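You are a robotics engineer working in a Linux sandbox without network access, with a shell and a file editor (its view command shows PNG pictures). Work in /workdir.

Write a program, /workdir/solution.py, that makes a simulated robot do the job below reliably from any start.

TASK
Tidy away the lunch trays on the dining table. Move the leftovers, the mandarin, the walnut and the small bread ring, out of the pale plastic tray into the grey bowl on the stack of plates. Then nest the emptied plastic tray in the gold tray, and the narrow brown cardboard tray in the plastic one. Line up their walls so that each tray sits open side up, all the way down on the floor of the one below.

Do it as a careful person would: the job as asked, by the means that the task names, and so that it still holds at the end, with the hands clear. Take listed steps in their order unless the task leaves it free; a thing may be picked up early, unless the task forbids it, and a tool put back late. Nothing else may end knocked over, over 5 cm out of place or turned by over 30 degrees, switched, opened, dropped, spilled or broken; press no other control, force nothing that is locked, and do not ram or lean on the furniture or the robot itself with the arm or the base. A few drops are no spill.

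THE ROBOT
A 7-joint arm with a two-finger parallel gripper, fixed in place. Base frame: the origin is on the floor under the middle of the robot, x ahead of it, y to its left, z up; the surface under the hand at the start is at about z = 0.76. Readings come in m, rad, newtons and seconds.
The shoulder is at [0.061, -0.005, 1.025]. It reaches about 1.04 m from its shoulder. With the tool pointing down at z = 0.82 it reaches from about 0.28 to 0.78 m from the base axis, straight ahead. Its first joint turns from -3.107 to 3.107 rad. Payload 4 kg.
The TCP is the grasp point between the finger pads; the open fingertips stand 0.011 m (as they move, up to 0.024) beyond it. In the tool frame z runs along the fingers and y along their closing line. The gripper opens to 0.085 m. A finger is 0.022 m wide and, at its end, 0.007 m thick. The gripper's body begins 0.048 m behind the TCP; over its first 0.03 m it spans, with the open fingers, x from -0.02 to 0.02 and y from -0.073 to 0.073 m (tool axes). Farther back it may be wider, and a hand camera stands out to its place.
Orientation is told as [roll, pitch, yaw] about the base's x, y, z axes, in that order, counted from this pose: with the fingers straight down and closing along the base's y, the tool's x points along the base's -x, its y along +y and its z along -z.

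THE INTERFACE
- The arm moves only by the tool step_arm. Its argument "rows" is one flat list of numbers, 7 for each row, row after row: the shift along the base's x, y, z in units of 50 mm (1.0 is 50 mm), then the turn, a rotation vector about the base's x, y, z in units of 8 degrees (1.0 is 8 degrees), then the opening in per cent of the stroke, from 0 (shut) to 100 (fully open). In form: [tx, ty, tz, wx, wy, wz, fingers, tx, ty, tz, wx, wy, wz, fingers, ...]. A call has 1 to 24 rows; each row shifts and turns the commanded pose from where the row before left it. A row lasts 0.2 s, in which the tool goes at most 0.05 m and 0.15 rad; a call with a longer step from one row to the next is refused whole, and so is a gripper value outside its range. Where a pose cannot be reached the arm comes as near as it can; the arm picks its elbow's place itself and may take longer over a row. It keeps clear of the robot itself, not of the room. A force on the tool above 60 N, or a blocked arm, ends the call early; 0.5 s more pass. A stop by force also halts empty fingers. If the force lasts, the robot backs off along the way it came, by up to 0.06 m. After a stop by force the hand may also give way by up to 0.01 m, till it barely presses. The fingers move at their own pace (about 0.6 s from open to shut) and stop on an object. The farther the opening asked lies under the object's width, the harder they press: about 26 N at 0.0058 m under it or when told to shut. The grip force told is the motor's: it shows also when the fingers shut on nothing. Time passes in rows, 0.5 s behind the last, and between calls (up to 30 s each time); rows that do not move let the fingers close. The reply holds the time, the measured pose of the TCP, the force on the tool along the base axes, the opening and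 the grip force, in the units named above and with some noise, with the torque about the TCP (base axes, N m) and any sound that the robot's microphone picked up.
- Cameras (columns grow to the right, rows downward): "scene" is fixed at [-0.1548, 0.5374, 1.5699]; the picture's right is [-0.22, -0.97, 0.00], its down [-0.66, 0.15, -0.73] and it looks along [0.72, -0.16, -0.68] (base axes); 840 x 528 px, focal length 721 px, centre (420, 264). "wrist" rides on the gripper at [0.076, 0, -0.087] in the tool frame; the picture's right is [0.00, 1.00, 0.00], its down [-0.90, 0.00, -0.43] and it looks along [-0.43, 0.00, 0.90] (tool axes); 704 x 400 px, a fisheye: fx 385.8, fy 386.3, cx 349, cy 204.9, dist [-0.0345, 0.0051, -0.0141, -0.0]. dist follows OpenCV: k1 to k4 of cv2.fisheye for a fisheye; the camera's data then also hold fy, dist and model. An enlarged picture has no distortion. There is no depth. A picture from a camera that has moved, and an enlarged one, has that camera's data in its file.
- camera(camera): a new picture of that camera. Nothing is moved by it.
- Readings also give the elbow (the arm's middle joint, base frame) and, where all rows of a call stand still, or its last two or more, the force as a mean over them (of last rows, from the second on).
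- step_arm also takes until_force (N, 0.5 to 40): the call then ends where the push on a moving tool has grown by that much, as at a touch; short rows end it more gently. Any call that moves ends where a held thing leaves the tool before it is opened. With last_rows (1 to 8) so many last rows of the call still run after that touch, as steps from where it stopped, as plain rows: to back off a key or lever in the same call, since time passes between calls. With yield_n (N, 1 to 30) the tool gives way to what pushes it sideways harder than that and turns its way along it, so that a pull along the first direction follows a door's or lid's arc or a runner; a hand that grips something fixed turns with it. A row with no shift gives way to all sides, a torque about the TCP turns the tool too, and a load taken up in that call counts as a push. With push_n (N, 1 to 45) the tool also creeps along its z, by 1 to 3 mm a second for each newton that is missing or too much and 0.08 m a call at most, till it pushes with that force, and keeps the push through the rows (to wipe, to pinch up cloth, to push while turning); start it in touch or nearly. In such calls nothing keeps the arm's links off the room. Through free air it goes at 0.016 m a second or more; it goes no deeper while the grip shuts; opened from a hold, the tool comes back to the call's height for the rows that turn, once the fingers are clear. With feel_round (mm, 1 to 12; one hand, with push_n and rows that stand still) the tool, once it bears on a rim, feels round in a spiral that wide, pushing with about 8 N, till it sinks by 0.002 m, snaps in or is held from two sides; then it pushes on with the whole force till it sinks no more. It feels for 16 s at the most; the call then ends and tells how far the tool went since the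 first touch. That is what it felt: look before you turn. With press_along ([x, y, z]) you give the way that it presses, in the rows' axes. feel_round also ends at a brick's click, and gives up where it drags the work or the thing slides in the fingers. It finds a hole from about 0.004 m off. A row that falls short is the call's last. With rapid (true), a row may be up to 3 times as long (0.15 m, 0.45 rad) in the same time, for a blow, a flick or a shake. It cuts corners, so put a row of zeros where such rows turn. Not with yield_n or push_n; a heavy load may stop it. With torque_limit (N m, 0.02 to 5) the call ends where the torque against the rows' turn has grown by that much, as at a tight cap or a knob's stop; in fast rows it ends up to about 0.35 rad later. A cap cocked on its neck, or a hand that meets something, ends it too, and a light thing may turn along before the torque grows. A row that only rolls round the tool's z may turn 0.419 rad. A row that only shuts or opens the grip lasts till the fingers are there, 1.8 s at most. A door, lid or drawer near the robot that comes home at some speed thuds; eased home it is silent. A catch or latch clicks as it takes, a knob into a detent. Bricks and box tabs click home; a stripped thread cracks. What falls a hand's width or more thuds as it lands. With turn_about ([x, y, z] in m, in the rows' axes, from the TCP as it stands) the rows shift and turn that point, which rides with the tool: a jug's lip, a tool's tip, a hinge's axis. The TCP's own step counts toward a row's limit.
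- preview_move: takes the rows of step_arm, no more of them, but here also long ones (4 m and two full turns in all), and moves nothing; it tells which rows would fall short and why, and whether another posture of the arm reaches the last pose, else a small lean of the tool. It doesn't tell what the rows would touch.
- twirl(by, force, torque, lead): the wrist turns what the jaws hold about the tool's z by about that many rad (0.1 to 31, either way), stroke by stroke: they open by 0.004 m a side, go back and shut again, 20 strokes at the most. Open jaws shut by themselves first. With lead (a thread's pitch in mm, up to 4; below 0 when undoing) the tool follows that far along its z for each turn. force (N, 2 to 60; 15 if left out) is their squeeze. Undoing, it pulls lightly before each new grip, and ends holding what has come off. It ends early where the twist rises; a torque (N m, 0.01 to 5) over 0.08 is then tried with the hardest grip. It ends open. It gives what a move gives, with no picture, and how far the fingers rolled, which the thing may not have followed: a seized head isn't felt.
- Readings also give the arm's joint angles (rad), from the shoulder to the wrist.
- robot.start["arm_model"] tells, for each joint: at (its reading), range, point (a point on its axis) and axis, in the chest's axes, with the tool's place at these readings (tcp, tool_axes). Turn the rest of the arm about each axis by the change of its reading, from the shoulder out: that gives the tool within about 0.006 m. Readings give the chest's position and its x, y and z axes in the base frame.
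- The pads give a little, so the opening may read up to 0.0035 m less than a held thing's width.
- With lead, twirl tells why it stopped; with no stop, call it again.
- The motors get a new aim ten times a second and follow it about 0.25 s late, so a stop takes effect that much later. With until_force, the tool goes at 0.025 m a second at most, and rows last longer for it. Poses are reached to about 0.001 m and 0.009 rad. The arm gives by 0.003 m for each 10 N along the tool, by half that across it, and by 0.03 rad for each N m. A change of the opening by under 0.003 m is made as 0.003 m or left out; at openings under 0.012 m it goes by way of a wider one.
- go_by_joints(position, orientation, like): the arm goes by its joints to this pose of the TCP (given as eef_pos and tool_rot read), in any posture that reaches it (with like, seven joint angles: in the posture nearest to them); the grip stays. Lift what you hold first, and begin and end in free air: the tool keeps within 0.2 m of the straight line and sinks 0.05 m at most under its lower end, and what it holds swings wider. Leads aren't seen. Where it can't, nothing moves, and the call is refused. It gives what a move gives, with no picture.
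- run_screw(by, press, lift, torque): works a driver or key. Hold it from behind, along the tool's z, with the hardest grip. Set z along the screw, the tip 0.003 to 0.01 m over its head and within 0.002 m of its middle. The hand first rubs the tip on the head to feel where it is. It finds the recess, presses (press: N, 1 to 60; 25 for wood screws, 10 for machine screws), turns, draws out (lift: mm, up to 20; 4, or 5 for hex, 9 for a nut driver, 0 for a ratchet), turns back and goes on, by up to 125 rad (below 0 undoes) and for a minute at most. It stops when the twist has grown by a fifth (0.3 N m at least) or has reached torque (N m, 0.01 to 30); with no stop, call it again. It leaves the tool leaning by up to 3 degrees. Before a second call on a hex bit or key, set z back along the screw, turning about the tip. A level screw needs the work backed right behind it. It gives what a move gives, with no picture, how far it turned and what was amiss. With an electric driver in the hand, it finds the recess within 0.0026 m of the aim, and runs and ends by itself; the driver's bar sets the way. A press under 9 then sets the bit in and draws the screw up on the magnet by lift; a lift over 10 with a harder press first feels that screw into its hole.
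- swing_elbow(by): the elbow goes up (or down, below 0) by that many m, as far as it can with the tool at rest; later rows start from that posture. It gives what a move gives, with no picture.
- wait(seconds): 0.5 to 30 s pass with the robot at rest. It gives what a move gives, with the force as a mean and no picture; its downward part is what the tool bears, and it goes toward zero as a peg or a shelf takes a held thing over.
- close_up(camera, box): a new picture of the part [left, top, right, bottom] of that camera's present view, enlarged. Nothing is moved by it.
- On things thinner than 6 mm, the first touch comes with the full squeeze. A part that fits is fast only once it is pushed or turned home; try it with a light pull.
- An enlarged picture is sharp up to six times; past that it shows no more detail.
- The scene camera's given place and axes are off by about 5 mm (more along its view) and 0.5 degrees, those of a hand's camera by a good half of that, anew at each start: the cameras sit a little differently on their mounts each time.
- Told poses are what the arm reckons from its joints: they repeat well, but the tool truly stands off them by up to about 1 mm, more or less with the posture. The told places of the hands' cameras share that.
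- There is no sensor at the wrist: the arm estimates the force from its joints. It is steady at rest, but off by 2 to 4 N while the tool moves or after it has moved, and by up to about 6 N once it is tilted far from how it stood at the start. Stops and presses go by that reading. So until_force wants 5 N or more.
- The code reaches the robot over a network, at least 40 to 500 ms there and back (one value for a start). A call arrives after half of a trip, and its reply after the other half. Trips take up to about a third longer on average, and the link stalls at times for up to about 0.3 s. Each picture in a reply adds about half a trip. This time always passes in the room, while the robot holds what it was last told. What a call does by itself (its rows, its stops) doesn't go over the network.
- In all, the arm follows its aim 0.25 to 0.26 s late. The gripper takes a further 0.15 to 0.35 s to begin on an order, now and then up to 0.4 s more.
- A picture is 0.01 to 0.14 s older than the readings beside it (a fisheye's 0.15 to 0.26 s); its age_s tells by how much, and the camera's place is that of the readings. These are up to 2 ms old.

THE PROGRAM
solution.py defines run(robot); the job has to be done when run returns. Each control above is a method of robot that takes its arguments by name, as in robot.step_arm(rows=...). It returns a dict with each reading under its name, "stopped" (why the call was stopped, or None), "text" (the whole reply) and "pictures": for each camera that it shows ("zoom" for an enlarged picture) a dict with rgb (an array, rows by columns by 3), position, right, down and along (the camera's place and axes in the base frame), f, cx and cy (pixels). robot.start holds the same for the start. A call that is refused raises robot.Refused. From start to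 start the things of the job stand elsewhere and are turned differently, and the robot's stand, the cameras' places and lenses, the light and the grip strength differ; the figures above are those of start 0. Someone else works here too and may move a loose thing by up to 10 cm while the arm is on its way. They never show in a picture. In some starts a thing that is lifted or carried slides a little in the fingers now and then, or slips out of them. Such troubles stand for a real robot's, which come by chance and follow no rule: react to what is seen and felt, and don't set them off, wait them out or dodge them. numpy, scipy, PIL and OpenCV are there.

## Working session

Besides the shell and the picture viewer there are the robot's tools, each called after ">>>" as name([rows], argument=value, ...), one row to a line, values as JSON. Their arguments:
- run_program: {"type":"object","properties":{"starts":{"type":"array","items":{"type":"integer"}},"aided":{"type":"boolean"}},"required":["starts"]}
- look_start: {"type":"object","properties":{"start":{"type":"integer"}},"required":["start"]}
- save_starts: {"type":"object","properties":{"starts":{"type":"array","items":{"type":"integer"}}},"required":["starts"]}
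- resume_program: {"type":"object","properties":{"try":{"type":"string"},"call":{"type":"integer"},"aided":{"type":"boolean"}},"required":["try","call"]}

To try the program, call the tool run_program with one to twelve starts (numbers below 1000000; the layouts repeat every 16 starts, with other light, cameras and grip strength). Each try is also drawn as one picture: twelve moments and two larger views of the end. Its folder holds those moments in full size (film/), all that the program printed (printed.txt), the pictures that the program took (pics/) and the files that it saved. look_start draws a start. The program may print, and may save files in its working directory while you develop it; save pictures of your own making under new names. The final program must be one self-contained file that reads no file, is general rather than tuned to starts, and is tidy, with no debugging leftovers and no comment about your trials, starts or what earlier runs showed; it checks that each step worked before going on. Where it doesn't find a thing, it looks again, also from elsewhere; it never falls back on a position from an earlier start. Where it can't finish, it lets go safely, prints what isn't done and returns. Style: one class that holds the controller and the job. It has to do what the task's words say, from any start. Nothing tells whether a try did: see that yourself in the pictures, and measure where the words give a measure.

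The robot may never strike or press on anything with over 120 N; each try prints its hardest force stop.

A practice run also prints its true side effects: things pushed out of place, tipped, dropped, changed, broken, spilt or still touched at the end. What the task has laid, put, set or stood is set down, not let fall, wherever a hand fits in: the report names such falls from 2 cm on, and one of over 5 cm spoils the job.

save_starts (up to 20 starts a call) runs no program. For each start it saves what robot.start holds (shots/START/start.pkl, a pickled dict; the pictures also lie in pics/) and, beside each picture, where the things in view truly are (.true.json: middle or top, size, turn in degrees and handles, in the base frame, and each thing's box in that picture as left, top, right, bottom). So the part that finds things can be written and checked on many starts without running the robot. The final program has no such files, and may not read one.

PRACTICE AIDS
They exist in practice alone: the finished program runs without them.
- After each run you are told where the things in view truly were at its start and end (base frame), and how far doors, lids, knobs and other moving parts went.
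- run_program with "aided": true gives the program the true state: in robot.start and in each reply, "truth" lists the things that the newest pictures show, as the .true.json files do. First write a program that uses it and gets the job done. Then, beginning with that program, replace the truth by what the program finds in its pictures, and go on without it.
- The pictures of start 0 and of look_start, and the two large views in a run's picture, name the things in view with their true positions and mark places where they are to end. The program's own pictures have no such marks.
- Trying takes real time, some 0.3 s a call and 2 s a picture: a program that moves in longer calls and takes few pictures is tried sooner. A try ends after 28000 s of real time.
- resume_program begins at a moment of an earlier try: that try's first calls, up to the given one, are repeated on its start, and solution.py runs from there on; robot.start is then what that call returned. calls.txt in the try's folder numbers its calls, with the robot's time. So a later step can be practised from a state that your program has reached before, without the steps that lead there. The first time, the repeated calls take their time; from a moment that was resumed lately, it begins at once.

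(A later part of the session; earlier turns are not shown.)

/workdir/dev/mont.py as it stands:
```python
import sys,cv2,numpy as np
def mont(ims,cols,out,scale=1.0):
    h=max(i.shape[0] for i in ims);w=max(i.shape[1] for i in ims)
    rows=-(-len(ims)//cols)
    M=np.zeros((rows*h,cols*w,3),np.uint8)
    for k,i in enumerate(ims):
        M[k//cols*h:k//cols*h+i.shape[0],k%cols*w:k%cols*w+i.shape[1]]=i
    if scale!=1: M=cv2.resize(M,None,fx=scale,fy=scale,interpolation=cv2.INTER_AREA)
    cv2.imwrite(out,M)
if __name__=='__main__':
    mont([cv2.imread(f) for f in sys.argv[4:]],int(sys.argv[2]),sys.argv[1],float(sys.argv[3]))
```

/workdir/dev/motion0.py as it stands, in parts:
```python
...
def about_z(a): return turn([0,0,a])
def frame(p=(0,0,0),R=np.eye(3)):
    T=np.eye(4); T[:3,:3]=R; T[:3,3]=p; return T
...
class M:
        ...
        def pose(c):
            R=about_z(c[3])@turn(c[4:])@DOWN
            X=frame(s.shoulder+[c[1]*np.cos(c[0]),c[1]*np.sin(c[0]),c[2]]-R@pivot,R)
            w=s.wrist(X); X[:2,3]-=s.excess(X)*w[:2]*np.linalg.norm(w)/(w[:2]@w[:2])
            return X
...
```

```bash
cd /workdir; python3 - <<'E'
import sys,pickle,cv2,numpy as np
sys.path.insert(0,'dev'); from mont import mont
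ims=[]
for s,names in ((1,['at mandarin','shut mandarin','lift mandarin']),(8,['at walnut','shut walnut','lift walnut']),(14,['at mandarin','shut mandarin','lift mandarin'])):
    L=pickle.load(open(f'runs/006_start{s}/log.pkl','rb'))
    for l in L:
        if l[0] in names:
            im=np.ascontiguousarray(l[2]['pictures']['wrist']['rgb'][130:,130:580,::-1]); cv2.putText(im,f'{s} {l[0]}',(5,18),0,0.6,(0,0,255),2); ims.append(im)
mont(ims,3,'dev/m.png',1.0)
E
grep -E " 6[0-8]\.[0-9] s" runs/006_start8/calls.txt; grep -n "" runs/006_start14/printed.txt | sed -E 's/q \[[^]]*\] //' | sed -n 9,18p | cut -c1-190; for s in 5 6 8 12 14 1; do echo $s; grep -oE "gap 0\.0[35][0-9]* [0-9.]*" runs/006_start$s/printed.txt | awk '$3>0.4{printf "%s/%s ",$2,$3}'; echo; done
```

```text
47 61.1 s step_arm
48 61.2 s camera
49 62.4 s step_arm
50 63.6 s step_arm
51 64.9 s step_arm
52 66.1 s step_arm
53 66.2 s camera
54 67.2 s step_arm
55 67.3 s camera
56 68.9 s step_arm
9:move t=33.1 [ 0.621  -0.049   0.8279] err [-0.2  0.3 -0.1] [5 3 0] F [0.4, 0.0, 0.1] gap 0.064 0.0  
10:move t=35.4 [ 0.621  -0.049   0.7979] err [-0.3  0.4  0.3] [5 3 0] F [0.7, -0.2, -0.1] gap 0.064 0.0  
11:move t=37.0 [ 0.6207 -0.0486  0.7982] err [0.  0.  0.2] [ 2 -9 -1] F [0.3, 0.4, -0.4] gap 0.0592 0.1  
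12:move t=38.5 [ 0.6207 -0.0486  0.7984] err [ 0.1 -0.1  0.1] [1 1 0] F [0.3, 0.3, -0.2] gap 0.0559 1.6  
13:move t=39.9 [ 0.6208 -0.0487  0.7985] err [-0.1  0.   0. ] [0 0 0] F [0.3, 0.4, -0.5] gap 0.0588 0.1  
14:move t=42.4 [ 0.6207 -0.0487  0.7985] err [-0.1  0.1 -1. ] [-2  1  0] F [0.4, 0.5, 0.0] gap 0.0643 0.1 stopped in row 1: the held thing left the tool; the commanded pose is now the measur
15:move t=43.9 [ 0.6206 -0.0486  0.7975] err [0.  0.  0.3] [ 2 -1  0] F [0.4, 0.6, -0.1] gap 0.0583 0.0  
16:move t=45.0 [ 0.6206 -0.0486  0.7978] err [0.1 0.  0.4] [0 0 0] F [0.3, 0.5, 0.4] gap 0.0552 4.1  
17:move t=46.8 [ 0.621  -0.049   0.8379] err [ 0.1  0.3 -0.7] [5 0 0] F [0.2, -0.5, -2.1] gap 0.0552 4.0  
18:move t=48.7 [ 0.621  -0.049   0.8979] err [ 0.4 -0.1  0.3] [-5  0  0] F [1.8, -0.2, -2.5] gap 0.0552 4.7  
5
0.0559/1.1 0.0557/2.0 0.0552/4.3 0.0552/4.0 0.0552/4.0 0.0552/4.4 0.0552/4.0 0.0552/4.2 0.0307/6.4 0.0307/6.4 0.0307/6.1 0.0307/6.2 0.0307/5.9 0.0307/6.2 0.0389/2.2 0.0389/4.3 0.0389/3.9 0.0389/4.0 0.0389/4.0 0.0389/4.3 0.0389/4.5 
6
0.0559/1.4 0.0559/1.7 0.0559/1.9 0.0556/4.4 0.0556/4.2 0.0556/4.1 0.0556/4.4 0.0556/4.5 0.0556/4.2 0.0307/1.6 0.0307/2.3 0.0307/3.8 0.0307/3.2 0.0307/5.8 0.0307/5.4 0.0307/6.0 0.0307/6.2 0.0307/10.2 0.0307/9.9 0.0307/10.1 0.0307/10.0 0.0307/9.5 0.0307/10.1 0.0389/1.1 0.0389/8.0 0.0389/2.1 0.0389/2.2 0.0389/2.8 0.0389/2.9 0.0389/2.9 
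8
0.0561/3.0 0.0556/1.9 0.0552/4.9 0.0552/5.2 0.0552/5.0 0.0552/4.6 0.0552/4.8 0.0552/4.5 0.0309/0.8 0.0309/41.3 0.0389/2.2 0.0389/5.2 0.0389/5.5 0.0389/5.2 0.0389/4.5 0.0389/5.4 0.0389/5.3 
12
0.056/2.1 0.0557/2.8 0.055/5.3 0.055/4.6 0.055/5.1 0.055/5.2 0.055/4.8 0.055/5.0 0.0307/0.5 0.0307/14.9 0.039/1.5 0.0387/4.7 0.0387/4.9 0.0387/4.8 0.0387/4.9 0.0387/5.2 0.0387/4.8 
14
0.0559/1.6 0.0552/4.1 0.0552/4.0 0.0552/4.7 0.0552/4.0 0.0552/4.2 0.0552/4.0 0.0307/0.5 0.0307/7.8 0.0307/2.3 0.0307/2.0 0.0307/2.5 0.0307/2.7 0.0307/2.8 0.0391/1.1 0.0391/5.2 0.0391/4.9 0.0391/5.5 0.0391/5.5 0.0391/4.7 0.0391/5.2 
1
0.0561/1.6 0.0555/5.2 0.0307/1.0 0.0307/8.3 0.0307/1.9 0.0307/21.1 0.0307/22.1 0.0307/21.3 0.0387/4.2 0.0387/4.9 0.0387/3.6 0.0387/3.8 0.0387/4.0 0.0387/4.4 
```

View /workdir/dev/m.png

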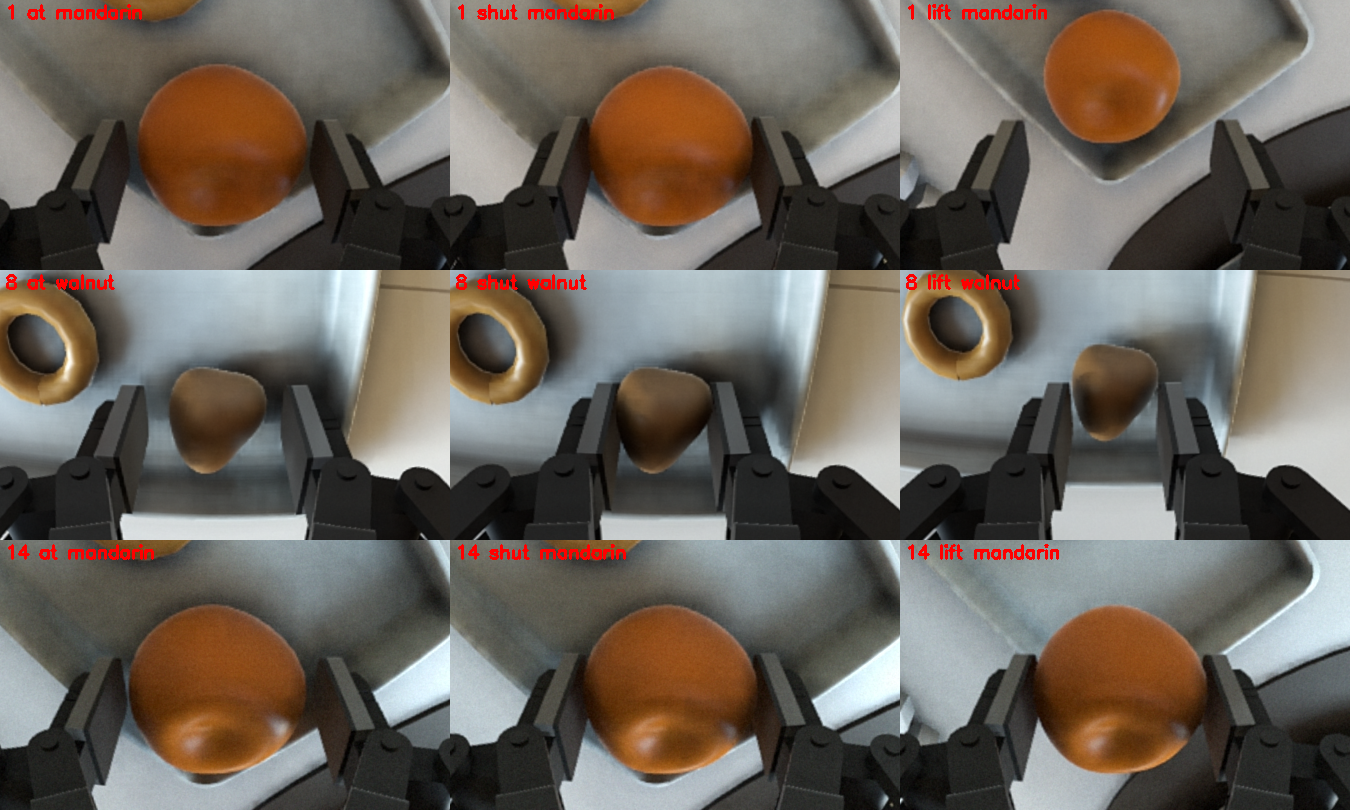

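```bash
cd /workdir; cat > solution.py <<'E'
def run(robot):
    def show(n,r): print(n,r['t'],r['eef_pos'][2],r['finger_gap'],r['gripper_force'],(r['stopped'] or '')[:50],[ (o['centre']) for o in r.get('truth',[]) if o['name']=='walnut'])
    def g(w,dz=0,n=1):
        return robot.step_arm(rows=[0,0,dz/0.05,0,0,0,w/0.085*100]*n)
    show('start',robot.start)
    for k in range(3): show('wait',robot.wait(seconds=0.5))
    z0=robot.start['eef_pos'][2]
    for w in (0.0293,0.0293,0.0285,0.0285,0.0275,0.0265,0.025):
        if w!=0.0293 or k==9:
            g(0.036); r=g(w); show('close %.4f'%w,r)
            for j in range(2): show('  wait',robot.wait(seconds=0.5))
        k=9
        r=g(w,0.006,4); show('  lift',r)
        r2=robot.camera(camera='wrist'); print('   ',[ (o['centre']) for o in r2.get('truth',[]) if o['name']=='walnut'])
        if r['stopped']: g(0.042); w=0.042
        r=g(w,(z0-r['eef_pos'][2])/4,4)
E
```

```text
(no output)
```

>>> resume_program(try="006_start8", call=52, aided=true)

```text
start 8: the program ran to its end; ended at 118 s after 49 calls; force stops 0; side effects: walnut is still touched; picture: runs/007_start8/film.png
truly, at the start (base frame, m): mandarin middle [0.545, 0.476, 0.785], turned -135.0 degrees; laid bowl top [0.337, 0.678, 0.778], turned -135.0 degrees; walnut middle [0.597, 0.358, 0.777], turned -135.0 degrees; hard bread ring middle [0.573, 0.417, 0.769], turned -135.0 degrees; fridge egg tray middle [0.573, 0.417, 0.772], turned -135.0 degrees; key tray top [0.78, 0.268, 0.764], turned 72.0 degrees; egg tray middle [0.411, 0.209, 0.771], turned -29.0 degrees; fridge egg tray top [0.573, 0.417, 0.764], turned -135.0 degrees
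truly, at the end (base frame, m): mandarin middle [0.344, 0.697, 0.799], turned 20.0 degrees; laid bowl top [0.337, 0.678, 0.778], turned -135.0 degrees; walnut middle [0.598, 0.36, 0.777], turned -136.0 degrees; hard bread ring middle [0.573, 0.417, 0.769], turned -135.0 degrees; fridge egg tray middle [0.573, 0.417, 0.772], turned -135.0 degrees; key tray top [0.78, 0.268, 0.764], turned 72.0 degrees; egg tray middle [0.411, 0.209, 0.771], turned -29.0 degrees; fridge egg tray top [0.573, 0.417, 0.764], turned -135.0 degrees; key tray middle [0.78, 0.268, 0.77], turned 72.0 degrees; pleated napkin middle [0.706, 0.56, 0.829], turned -127.0 degrees; pleated napkin middle [0.752, 0.548, 0.829], turned -82.0 degrees; pleated napkin middle [0.683, 0.601, 0.829], turned -172.0 degrees; napkin stand middle [0.744, 0.61, 0.857], turned -127.0 degrees; pleated napkin middle [0.794, 0.572, 0.829], turned -37.0 degrees; reed diffuser middle [0.877, 0.537, 0.885], turned -135.0 degrees; pleated napkin middle [0.805, 0.618, 0.829], turned 8.0 degrees
start 66.1 0.7905 0.0309 41.1  [[0.597, 0.359, 0.777]]
wait 67.2 0.7905 0.0309 3.4  [[0.597, 0.359, 0.777]]
wait 68.3 0.7905 0.0309 3.6  [[0.597, 0.359, 0.777]]
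wait 69.4 0.7905 0.0309 3.9  [[0.597, 0.359, 0.777]]
  lift 70.0 0.7958 0.0309 4.0 stopped in row 1: the held thing left the tool; th [[0.597, 0.359, 0.783]]
    [[0.597, 0.359, 0.782]]
close 0.0293 74.9 0.7908 0.0309 4.0  [[0.598, 0.36, 0.777]]
  wait 76.0 0.7908 0.0309 3.9  [[0.598, 0.36, 0.777]]
  wait 77.1 0.7908 0.0309 3.9  [[0.598, 0.36, 0.777]]
  lift 78.5 0.8152 0.0309 4.4  [[0.598, 0.36, 0.801]]
    [[0.598, 0.36, 0.801]]
close 0.0285 82.2 0.7909 0.0309 7.4  [[0.597, 0.36, 0.777]]
  wait 83.2 0.7909 0.0309 7.6  [[0.597, 0.36, 0.777]]
  wait 84.5 0.7909 0.0309 7.6  [[0.597, 0.36, 0.777]]
  lift 85.9 0.8144 0.0309 7.6  [[0.598, 0.36, 0.801]]
    [[0.598, 0.36, 0.801]]
close 0.0285 90.6 0.7905 0.0309 8.6  [[0.598, 0.36, 0.777]]
  wait 91.7 0.7905 0.0309 8.9  [[0.598, 0.36, 0.777]]
  wait 92.7 0.7905 0.0309 8.9  [[0.598, 0.36, 0.777]]
  lift 94.1 0.8147 0.0309 9.3  [[0.598, 0.36, 0.801]]
    [[0.598, 0.36, 0.801]]
close 0.0275 98.1 0.7903 0.0309 8.9  [[0.598, 0.361, 0.777]]
  wait 99.2 0.7903 0.0309 8.9  [[0.598, 0.36, 0.777]]
  wait 100.2 0.7903 0.0309 8.5  [[0.598, 0.36, 0.777]]
  lift 101.7 0.8149 0.0309 9.0  [[0.598, 0.361, 0.802]]
    [[0.598, 0.361, 0.802]]
close 0.0265 105.6 0.7893 0.0309 17.2  [[0.598, 0.36, 0.777]]
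  wait 106.7 0.7893 0.0309 17.1  [[0.598, 0.36, 0.777]]
  wait 107.7 0.7893 0.0309 17.3  [[0.598, 0.36, 0.777]]
  lift 109.1 0.814 0.0309 17.6  [[0.598, 0.36, 0.802]]
    [[0.598, 0.36, 0.802]]
close 0.0250 113.0 0.7901 0.0309 21.3  [[0.598, 0.36, 0.777]]
  wait 114.2 0.7901 0.0309 21.9  [[0.598, 0.36, 0.777]]
  wait 115.2 0.7901 0.0309 21.9  [[0.598, 0.36, 0.777]]
  lift 116.6 0.8145 0.0309 22.1  [[0.598, 0.361, 0.801]]
    [[0.598, 0.361, 0.801]]
```

```bash
cd /workdir; grep -E " (3[4-9]|4[0-3])\.[0-9] s" runs/006_start14/calls.txt; grep -E " (3[3-9])\.[0-9] s" runs/006_start1/calls.txt; cat > solution.py <<'E'
def run(robot):
    def show(n,r): print(n,r['t'],r['eef_pos'][2],r['finger_gap'],r['gripper_force'],(r['stopped'] or '')[:50],[ (o['centre']) for o in r.get('truth',[]) if o['name']=='mandarin'])
    def g(w,dz=0,n=1):
        return robot.step_arm(rows=[0,0,dz/0.05,0,0,0,w/0.085*100]*n)
    show('start',robot.start)
    for k in range(4): show('wait',robot.wait(seconds=0.5))
    for w in (0.0543,0.0543,0.0543,0.0543,0.053,0.053,0.053,0.052,0.052,0.052):
        g(w+0.004); r=g(w); show('close %.4f'%w,r)
        for j in range(1): show('  wait',robot.wait(seconds=0.5))
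E
```

```text
19 35.4 s step_arm
20 35.6 s camera
21 37.0 s step_arm
22 38.5 s step_arm
23 39.9 s step_arm
24 42.4 s step_arm
25 43.9 s step_arm
21 33.1 s step_arm
22 34.4 s step_arm
23 36.8 s step_arm
24 36.8 s camera
25 38.3 s step_arm
26 38.4 s camera
27 39.8 s step_arm
28 39.9 s camera
```

>>> resume_program(try="006_start14", call=24, aided=true)

```text
start 14: the program ran to its end; ended at 89 s after 34 calls; force stops 0; side effects: mandarin is still touched; picture: runs/008_start14/film.png
truly, at the start (base frame, m): mandarin middle [0.621, -0.049, 0.785], turned 180.0 degrees; laid bowl top [0.618, 0.241, 0.778], turned -180.0 degrees; walnut middle [0.576, -0.169, 0.777], turned 180.0 degrees; hard bread ring middle [0.6, -0.11, 0.769], turned -180.0 degrees; fridge egg tray middle [0.6, -0.11, 0.772], turned -180.0 degrees; key tray top [0.44, -0.36, 0.764], turned 156.0 degrees; egg tray middle [0.392, -0.136, 0.771], turned -27.0 degrees; fridge egg tray top [0.6, -0.11, 0.764], turned -180.0 degrees; key tray middle [0.44, -0.36, 0.77], turned 156.0 degrees
truly, at the end (base frame, m): mandarin middle [0.621, -0.048, 0.785], turned 180.0 degrees; laid bowl top [0.618, 0.241, 0.778], turned -180.0 degrees; walnut middle [0.576, -0.169, 0.777], turned 180.0 degrees; hard bread ring middle [0.6, -0.11, 0.769], turned 180.0 degrees; fridge egg tray middle [0.6, -0.11, 0.772], turned 180.0 degrees; key tray top [0.44, -0.36, 0.764], turned 156.0 degrees; egg tray middle [0.392, -0.136, 0.771], turned -27.0 degrees; fridge egg tray top [0.6, -0.11, 0.764], turned 180.0 degrees; pleated napkin middle [0.795, -0.104, 0.829], turned -172.0 degrees; pleated napkin middle [0.808, -0.058, 0.829], turned 143.0 degrees; pleated napkin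 middle [0.82, -0.144, 0.829], turned -127.0 degrees; napkin stand middle [0.857, -0.095, 0.857], turned -172.0 degrees; pleated napkin middle [0.866, -0.157, 0.829], turned -82.0 degrees; pleated napkin middle [0.894, -0.046, 0.829], turned 53.0 degrees; dinner plate middle [0.624, 0.229, 0.775], turned -180.0 degrees; side plate middle [0.622, 0.231, 0.779], turned -180.0 degrees
start 42.4 0.7975 0.0643 0.1 stopped in row 1: the held thing left the tool; th [[0.621, -0.048, 0.785]]
wait 43.7 0.7978 0.0559 2.1  [[0.621, -0.048, 0.785]]
wait 44.9 0.7978 0.0559 1.9  [[0.621, -0.048, 0.785]]
wait 46.1 0.7978 0.0559 3.0  [[0.621, -0.048, 0.785]]
wait 47.3 0.7978 0.0559 2.3  [[0.621, -0.048, 0.785]]
close 0.0543 50.2 0.7982 0.0552 6.3  [[0.621, -0.048, 0.785]]
  wait 51.4 0.797 0.0559 2.3  [[0.621, -0.048, 0.785]]
close 0.0543 54.2 0.7972 0.0559 2.3  [[0.621, -0.048, 0.785]]
  wait 55.5 0.7972 0.0559 1.9  [[0.621, -0.048, 0.785]]
close 0.0543 58.3 0.7977 0.0548 5.7  [[0.621, -0.048, 0.785]]
  wait 59.6 0.7978 0.0556 2.2  [[0.621, -0.048, 0.785]]
close 0.0543 62.4 0.798 0.0559 1.8  [[0.621, -0.048, 0.785]]
  wait 63.6 0.798 0.0559 2.3  [[0.621, -0.048, 0.785]]
close 0.0530 66.8 0.7981 0.0552 4.6  [[0.621, -0.048, 0.785]]
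  wait 68.0 0.7981 0.0552 4.7  [[0.621, -0.048, 0.785]]
close 0.0530 70.7 0.7979 0.0552 4.5  [[0.621, -0.048, 0.785]]
  wait 71.9 0.7979 0.0552 4.7  [[0.621, -0.048, 0.785]]
close 0.0530 74.9 0.7982 0.0552 4.8  [[0.621, -0.048, 0.785]]
  wait 76.1 0.7982 0.0552 5.0  [[0.621, -0.048, 0.785]]
close 0.0520 78.4 0.7983 0.0548 6.9  [[0.621, -0.048, 0.785]]
  wait 79.7 0.7983 0.0548 7.4  [[0.621, -0.048, 0.785]]
close 0.0520 82.9 0.7979 0.0548 6.8  [[0.621, -0.048, 0.785]]
  wait 84.1 0.7979 0.0548 6.8  [[0.621, -0.048, 0.785]]
close 0.0520 87.8 0.7983 0.0548 5.8  [[0.621, -0.048, 0.785]]
  wait 89.0 0.7983 0.0548 5.8  [[0.621, -0.048, 0.785]]
```

>>> resume_program(try="006_start1", call=23, aided=true)

```text
start 1: the program ran to its end; ended at 74 s after 34 calls; force stops 0; side effects: mandarin is still touched; picture: runs/009_start1/film.png
truly, at the start (base frame, m): mandarin middle [0.545, 0.405, 0.785], turned -135.0 degrees; laid bowl top [0.337, 0.607, 0.778], turned -135.0 degrees; walnut middle [0.597, 0.288, 0.777], turned -135.0 degrees; hard bread ring middle [0.573, 0.347, 0.769], turned -135.0 degrees; fridge egg tray middle [0.573, 0.347, 0.772], turned -135.0 degrees; key tray top [0.566, 0.023, 0.764], turned -117.0 degrees; egg tray middle [0.423, 0.164, 0.771], turned 30.0 degrees; fridge egg tray top [0.573, 0.347, 0.764], turned -135.0 degrees; key tray middle [0.566, 0.023, 0.77], turned -117.0 degrees
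truly, at the end (base frame, m): mandarin middle [0.545, 0.407, 0.785], turned -135.0 degrees; laid bowl top [0.337, 0.607, 0.778], turned -135.0 degrees; walnut middle [0.598, 0.289, 0.777], turned -136.0 degrees; hard bread ring middle [0.573, 0.347, 0.769], turned -135.0 degrees; fridge egg tray middle [0.573, 0.347, 0.772], turned -135.0 degrees; key tray top [0.566, 0.023, 0.764], turned -117.0 degrees; egg tray middle [0.423, 0.164, 0.771], turned 30.0 degrees; fridge egg tray top [0.573, 0.347, 0.764], turned -135.0 degrees; pleated napkin middle [0.706, 0.489, 0.829], turned -127.0 degrees; pleated napkin middle [0.683, 0.53, 0.829], turned -172.0 degrees; pleated napkin middle [0.752, 0.478, 0.829], turned -82.0 degrees; napkin stand middle [0.744, 0.539, 0.857], turned -127.0 degrees; pleated napkin middle [0.794, 0.501, 0.829], turned -37.0 degrees; pleated napkin middle [0.735, 0.6, 0.829], turned 98.0 degrees; dinner plate middle [0.35, 0.603, 0.775], turned -135.0 degrees; side plate middle [0.347, 0.603, 0.779], turned -135.0 degrees
start 36.8 0.8019 0.0555 5.1  [[0.545, 0.407, 0.785]]
wait 37.8 0.8014 0.0611 0.0  [[0.545, 0.407, 0.785]]
wait 38.9 0.8018 0.0561 2.6  [[0.545, 0.407, 0.785]]
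wait 40.0 0.8018 0.0561 2.9  [[0.545, 0.407, 0.785]]
wait 41.0 0.8018 0.0561 2.7  [[0.545, 0.407, 0.785]]
close 0.0543 43.6 0.8019 0.0561 2.7  [[0.545, 0.407, 0.785]]
  wait 44.7 0.8019 0.0561 2.7  [[0.545, 0.407, 0.785]]
close 0.0543 47.0 0.8021 0.0561 2.3  [[0.544, 0.407, 0.785]]
  wait 48.1 0.8021 0.0561 2.0  [[0.545, 0.407, 0.785]]
close 0.0543 50.3 0.8013 0.0561 2.6  [[0.545, 0.407, 0.785]]
  wait 51.4 0.8013 0.0561 2.1  [[0.545, 0.407, 0.785]]
close 0.0543 53.8 0.8012 0.0561 2.2  [[0.545, 0.407, 0.785]]
  wait 54.9 0.8012 0.0561 2.3  [[0.545, 0.407, 0.785]]
close 0.0530 56.9 0.8014 0.0552 4.1  [[0.545, 0.407, 0.785]]
  wait 58.0 0.8014 0.0552 4.6  [[0.545, 0.407, 0.785]]
close 0.0530 60.4 0.802 0.0552 5.0  [[0.545, 0.407, 0.785]]
  wait 61.5 0.802 0.0552 4.5  [[0.545, 0.407, 0.785]]
close 0.0530 63.9 0.8014 0.0552 3.9  [[0.545, 0.407, 0.785]]
  wait 65.0 0.8014 0.0552 4.5  [[0.545, 0.407, 0.785]]
close 0.0520 67.0 0.8015 0.0552 5.8  [[0.545, 0.407, 0.785]]
  wait 68.1 0.8015 0.0552 5.1  [[0.545, 0.407, 0.785]]
close 0.0520 70.6 0.8019 0.0552 5.4  [[0.545, 0.407, 0.785]]
  wait 71.6 0.8019 0.0552 5.6  [[0.545, 0.407, 0.785]]
close 0.0520 73.2 0.8019 0.0552 5.2  [[0.545, 0.407, 0.785]]
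  wait 74.2 0.8019 0.0552 5.3  [[0.545, 0.407, 0.785]]
```

```bash
cd /workdir; python3 - <<'E'
import pickle
for s in (5,6,8,12,14,1):
    L=pickle.load(open(f'runs/006_start{s}/log.pkl','rb'))
    t=[l[1]['t'] for l in L if l[0]=='at hard bread ring'][0]
    print(s,t,[l.strip() for l in open(f'runs/006_start{s}/calls.txt') if l.split()[1]=='%.1f'%t])
E
cat > solution.py <<'E'
def run(robot):
    def g(w): return robot.step_arm(rows=[0,0,0,0,0,0,w/0.085*100])
    def trial(u):
        w=0.0388-u/1000
        r0=g(0.044); r=g(w); r2=robot.wait(seconds=0.5)
        print('%.1f: %.1f/%.1f (%.1fs)%s'%(u,r['gripper_force'],r2['gripper_force'],r['t']-r0['t'],'' if abs(r2['finger_gap']-0.0388)<0.0004 else ' gap %s'%r2['finger_gap']),end=' | ')
        return r2['finger_gap']>0.0375
    for u in (2.0,2.4,2.8,3.2):
        for k in range(6):
            if not trial(u): print('BROKE'); return
        print()
    for k in range(12):
        if not trial(3.6+0.4*k): print('BROKE'); return
E
```

```text
5 95.4 ['75 95.4 s step_arm']
6 121.5 ['81 121.5 s step_arm']
8 87.8 ['73 87.8 s step_arm']
12 85.4 ['73 85.4 s step_arm']
14 105.2 ['74 105.2 s step_arm']
1 89.6 ['71 89.6 s step_arm']
```

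>>> resume_program(try="006_start6", call=81)

```text
start 6: the program ran to its end; ended at 271 s after 108 calls; force stops 0; side effects: sushka is still touched; picture: runs/010_start6/film.png
truly, at the start (base frame, m): mandarin middle [0.621, -0.099, 0.785], turned 180.0 degrees; laid bowl top [0.618, 0.191, 0.778], turned 180.0 degrees; walnut middle [0.576, -0.219, 0.777], turned 180.0 degrees; hard bread ring middle [0.6, -0.16, 0.769], turned 180.0 degrees; fridge egg tray middle [0.6, -0.16, 0.772], turned 180.0 degrees; key tray top [0.432, -0.41, 0.764], turned -114.0 degrees; egg tray middle [0.307, -0.084, 0.771], turned 74.0 degrees; fridge egg tray top [0.6, -0.16, 0.764], turned 180.0 degrees; soup bowl middle [0.618, 0.191, 0.805], turned 180.0 degrees; side plate middle [0.622, 0.181, 0.779], turned 180.0 degrees; dinner plate middle [0.624, 0.179, 0.775], turned 180.0 degrees; round place mat middle [0.622, 0.183, 0.762], turned 180.0 degrees; pleated napkin middle [0.808, -0.108, 0.829], turned 143.0 degrees
truly, at the end (base frame, m): mandarin middle [0.637, 0.196, 0.799], turned -32.0 degrees; walnut middle [0.59, 0.208, 0.791], turned 147.0 degrees; hard bread ring middle [0.6, -0.16, 0.769], turned 180.0 degrees; fridge egg tray middle [0.6, -0.16, 0.772], turned 180.0 degrees; key tray top [0.432, -0.41, 0.764], turned -114.0 degrees; egg tray middle [0.307, -0.084, 0.771], turned 74.0 degrees; fridge egg tray top [0.6, -0.16, 0.764], turned 180.0 degrees; pleated napkin middle [0.795, -0.154, 0.829], turned -172.0 degrees; pleated napkin middle [0.808, -0.108, 0.829], turned 143.0 degrees; pleated napkin middle [0.82, -0.195, 0.829], turned -127.0 degrees; napkin stand middle [0.857, -0.145, 0.857], turned -172.0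 degrees; pleated napkin middle [0.866, -0.207, 0.829], turned -82.0 degrees; key tray middle [0.432, -0.41, 0.77], turned -114.0 degrees; pleated napkin middle [0.894, -0.096, 0.829], turned 53.0 degrees; pleated napkin middle [0.906, -0.182, 0.829], turned -37.0 degrees; pleated napkin middle [0.919, -0.137, 0.829], turned 8.0 degrees
2.0: 4.2/4.1 (1.4s) | 2.0: 3.7/4.0 (1.7s) | 2.0: 4.1/3.9 (1.4s) | 2.0: 4.0/3.9 (1.4s) | 2.0: 3.7/4.5 (1.2s) | 2.0: 4.3/4.2 (1.5s) | 
2.4: 3.7/4.3 (1.4s) | 2.4: 3.8/4.1 (1.4s) | 2.4: 4.2/4.2 (1.5s) | 2.4: 4.4/3.9 (1.4s) | 2.4: 3.9/3.7 (1.2s) | 2.4: 3.9/4.1 (1.3s) | 
2.8: 6.1/6.0 (1.2s) | 2.8: 5.9/5.8 (1.3s) | 2.8: 6.3/6.3 (1.4s) | 2.8: 6.5/5.9 (1.4s) | 2.8: 6.1/5.7 (1.2s) | 2.8: 6.1/6.5 (1.2s) | 
3.2: 6.3/5.6 (1.4s) | 3.2: 6.3/5.4 (1.4s) | 3.2: 5.8/6.3 (1.4s) | 3.2: 6.5/6.0 (1.5s) | 3.2: 6.2/6.6 (1.4s) | 3.2: 6.4/5.4 (1.2s) | 
3.6: 6.5/5.7 (1.5s) | 4.0: 8.6/8.5 (1.3s) | 4.4: 8.8/8.0 (1.4s) | 4.8: 10.4/10.6 (1.4s) | 5.2: 10.5/10.4 (1.4s) | 5.6: 10.0/10.4 (1.9s) | 6.0: 12.6/12.0 (1.6s) | 6.4: 12.4/13.0 (1.4s) | 6.8: 12.8/12.4 (2.1s) | 7.2: 11.9/11.9 (1.9s) | 7.6: 16.4/16.7 (1.4s) | 8.0: 16.5/17.0 (1.4s) |
```

>>> resume_program(try="006_start8", call=73)

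```text
start 8: the program ran to its end; ended at 179 s after 81 calls; force stops 0; side effects: sushka broken; fridge egg tray is still touched; picture: runs/011_start8/film.png
truly, at the start (base frame, m): mandarin middle [0.545, 0.476, 0.785], turned -135.0 degrees; laid bowl top [0.337, 0.678, 0.778], turned -135.0 degrees; walnut middle [0.597, 0.358, 0.777], turned -135.0 degrees; hard bread ring middle [0.573, 0.417, 0.769], turned -135.0 degrees; fridge egg tray middle [0.573, 0.417, 0.772], turned -135.0 degrees; key tray top [0.78, 0.268, 0.764], turned 72.0 degrees; egg tray middle [0.411, 0.209, 0.771], turned -29.0 degrees; fridge egg tray top [0.573, 0.417, 0.764], turned -135.0 degrees
truly, at the end (base frame, m): mandarin middle [0.344, 0.697, 0.799], turned 20.0 degrees; laid bowl top [0.337, 0.678, 0.778], turned -135.0 degrees; walnut middle [0.596, 0.36, 0.777], turned -135.0 degrees; hard bread ring middle [-115.152, -129.365, -59.995], turned -135.0 degrees; fridge egg tray middle [0.57, 0.42, 0.772], turned -135.0 degrees; egg tray middle [0.411, 0.209, 0.771], turned -29.0 degrees; fridge egg tray top [0.57, 0.42, 0.764], turned -135.0 degrees; pleated napkin middle [0.706, 0.56, 0.829], turned -127.0 degrees; pleated napkin middle [0.683, 0.601, 0.829], turned -172.0 degrees; pleated napkin middle [0.752, 0.548, 0.829], turned -82.0 degrees; key tray middle [0.78, 0.268, 0.77], turned 72.0 degrees; napkin stand middle [0.744, 0.61, 0.857], turned -127.0 degrees; pleated napkin middle [0.794, 0.572, 0.829], turned -37.0 degrees; pleated napkin middle [0.735, 0.671, 0.829], turned 98.0 degrees; pleated napkin middle [0.805, 0.618, 0.829], turned 8.0 degrees; pleated napkin middle [0.782, 0.66, 0.829], turned 53.0 degrees
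2.0: 6.2/6.0 (1.2s) | 2.0: 8.1/8.6 (1.2s) | 2.0: 8.8/8.3 (1.2s) | 2.0: 8.9/8.8 (1.2s) | 2.0: 9.0/9.0 (1.2s) | 2.0: 9.0/8.7 (1.2s) | 
2.4: 8.5/8.7 (1.2s) | 2.4: 9.0/8.2 (1.2s) | 2.4: 8.5/9.2 (1.2s) | 2.4: 9.4/9.0 (1.2s) | 2.4: 9.0/8.6 (1.0s) | 2.4: 8.7/9.4 (0.9s) | 
2.8: 13.0/12.2 (1.0s) | 2.8: 13.4/12.6 (1.2s) | 2.8: 13.3/13.3 (1.2s) | 2.8: 13.3/13.0 (1.0s) | 2.8: 12.4/13.1 (1.1s) | 2.8: 13.0/12.9 (1.0s) | 
3.2: 12.8/13.7 (1.0s) | 3.2: 13.4/13.8 (1.3s) | 3.2: 13.4/12.9 (1.2s) | 3.2: 13.2/13.4 (0.9s) | 3.2: 13.1/13.3 (1.2s) | 3.2: 12.5/12.9 (1.2s) | 
3.6: 17.5/16.9 (1.2s) | 4.0: 17.1/16.9 (1.2s) | 4.4: 0.8/0.1 (1.2s) gap 0.0332 | BROKE
```

>>> resume_program(try="006_start1", call=71)

```text
start 1: the program ran to its end; ended at 92 s after 3 calls; force stops 0; side effects: none; picture: runs/012_start1/film.png
truly, at the start (base frame, m): mandarin middle [0.545, 0.405, 0.785], turned -135.0 degrees; laid bowl top [0.337, 0.607, 0.778], turned -135.0 degrees; walnut middle [0.597, 0.288, 0.777], turned -135.0 degrees; hard bread ring middle [0.573, 0.347, 0.769], turned -135.0 degrees; fridge egg tray middle [0.573, 0.347, 0.772], turned -135.0 degrees; key tray top [0.566, 0.023, 0.764], turned -117.0 degrees; egg tray middle [0.423, 0.164, 0.771], turned 30.0 degrees; fridge egg tray top [0.573, 0.347, 0.764], turned -135.0 degrees; key tray middle [0.566, 0.023, 0.77], turned -117.0 degrees
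truly, at the end (base frame, m): mandarin middle [0.549, 0.399, 0.785], turned -135.0 degrees; laid bowl top [0.337, 0.607, 0.778], turned -135.0 degrees; walnut middle [0.339, 0.593, 0.791], turned -131.0 degrees; hard bread ring middle [0.573, 0.347, 0.769], turned -135.0 degrees; fridge egg tray middle [0.573, 0.347, 0.772], turned -135.0 degrees; key tray top [0.566, 0.023, 0.764], turned -117.0 degrees; egg tray middle [0.423, 0.164, 0.771], turned 30.0 degrees; fridge egg tray top [0.573, 0.347, 0.764], turned -135.0 degrees; pleated napkin middle [0.706, 0.489, 0.829], turned -127.0 degrees; pleated napkin middle [0.683, 0.53, 0.829], turned -172.0 degrees; pleated napkin middle [0.752, 0.478, 0.829], turned -82.0 degrees; napkin stand middle [0.744, 0.539, 0.857], turned -127.0 degrees; pleated napkin middle [0.794, 0.501, 0.829], turned -37.0 degrees; pleated napkin middle [0.735, 0.6, 0.829], turned 98.0 degrees; pleated napkin middle [0.805, 0.548, 0.829], turned 8.0 degrees; pleated napkin middle [0.781, 0.589, 0.829], turned 53.0 degrees
2.0: 0.0/0.1 (1.2s) gap 0.0369 | BROKE
```

```bash
cd /workdir; cat > dev/vis0.py <<'E'
import sys,pickle,cv2,numpy as np,json
sys.path.insert(0,'dev')
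from motion0 import *
from mont import mont
from types import SimpleNamespace as NS
def mkview(p):
    return NS(rgb=p['rgb'],pose=frame(p['position'],np.array([p['right'],p['down'],p['along']]).T),f=np.array([p['f'],p.get('fy',p['f'])]),c=np.array([p['cx'],p['cy']])-0.5,dist=p.get('dist'))
def project(v,P):
    q=(P-v.pose[:3,3])@v.pose[:3,:3]
    if v.dist is None: xy=q[...,:2]/np.maximum(q[...,2:],1e-3)
    else:
        r=np.maximum(np.hypot(q[...,0],q[...,1]),1e-9); th=np.minimum(np.arctan2(r,q[...,2]),1.3)
        xy=q[...,:2]*(th*np.polyval([*v.dist[::-1],1],th*th)/r)[...,None]
    return xy*v.f+v.c
def rect(v,T,half,res):
    xs=np.arange(-half[0],half[0],res);ys=np.arange(-half[1],half[1],res)
    X,Y=np.meshgrid(xs,ys);P=np.stack([X,Y,0*X],-1)@T[:3,:3].T+T[:3,3]
    uv=project(v,P).astype(np.float32)
    return cv2.remap(v.rgb,uv[...,0],uv[...,1],cv2.INTER_LINEAR)
SIZE={'fridge egg tray':(0.2,0.125,0.025),'key tray':(0.22,0.15,0.02),'egg tray':(0.19,0.08,0.022)}
def tpose(truth,name):
    o=[o for o in truth if o['name']==name and 'centre' in o]
    if not o: return None
    o=o[0]; yaw=np.radians(o['yaw'])+(np.pi/2 if name=='fridge egg tray' else 0)
    return frame([*o['centre'][:2],o['centre'][2]+SIZE[name][2]/2],about_z(yaw))
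RUNS=['runs/004_start0']+[f'runs/006_start{s}' for s in (5,6,8,12,14,1)]
E
cat > dev/t1.py <<'E'
from vis0 import *
ims=[]
for r in RUNS[1:]:
    L=pickle.load(open(r+'/log.pkl','rb'))
    for n,st,rep in L:
        if n in('plastic','look fridge egg tray'):
            v=mkview(rep['pictures']['wrist']); T=tpose(rep['truth'],'fridge egg tray')
            ims.append(rect(v,T,(0.125,0.085),0.0005)[...,::-1])
mont(ims,3,'dev/m.png',0.9)
E
PYTHONPATH=dev python3 dev/t1.py
```

```text
Traceback (most recent call last):
  File "/workdir/dev/t1.py", line 1, in <module>
    from vis0 import *
  File "/workdir/dev/vis0.py", line 1, in <module>
    import sys,pickle,cv2,numpy as np,json
ModuleNotFoundError: No module named 'cv2'
```

View /workdir/dev/m.png

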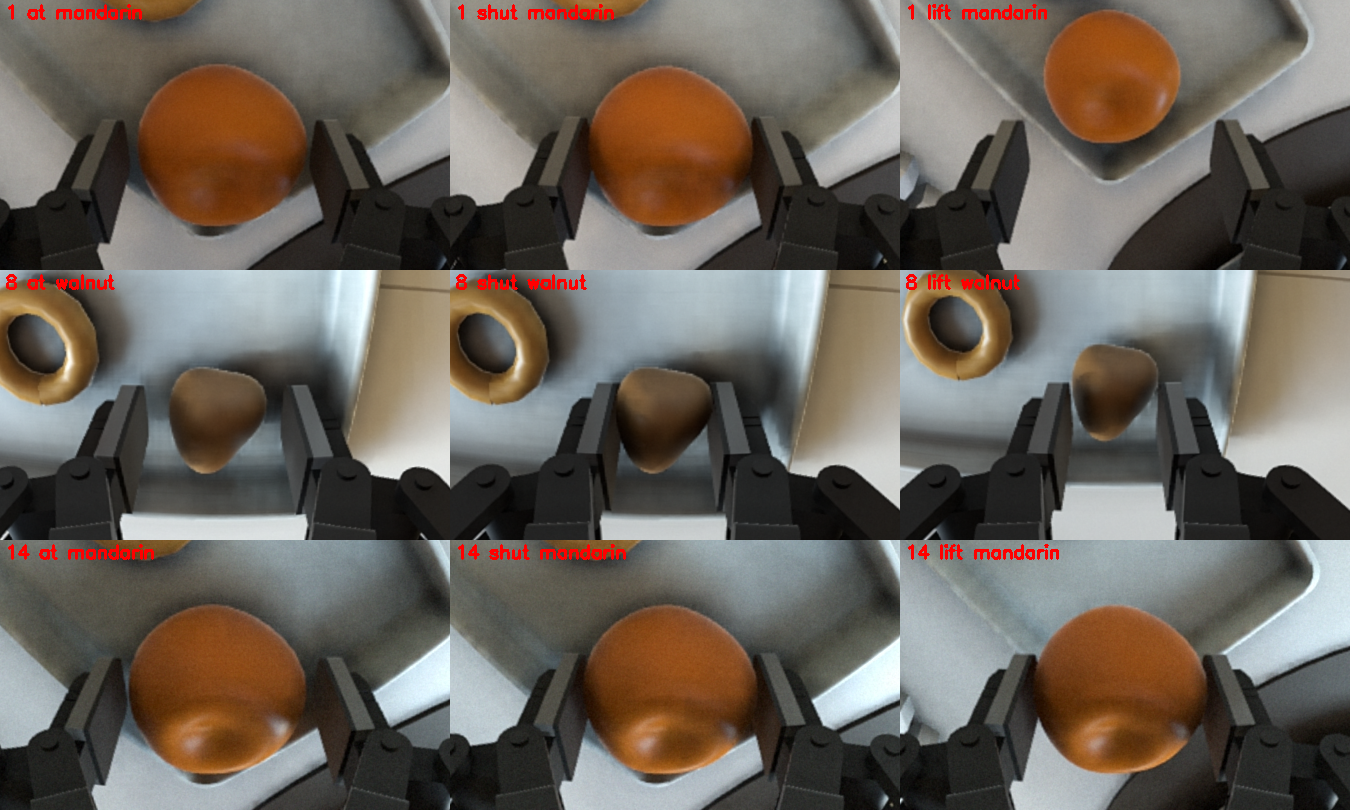

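```bash
cd /workdir; python3 dev/t1.py
```

```text
(no output)
```

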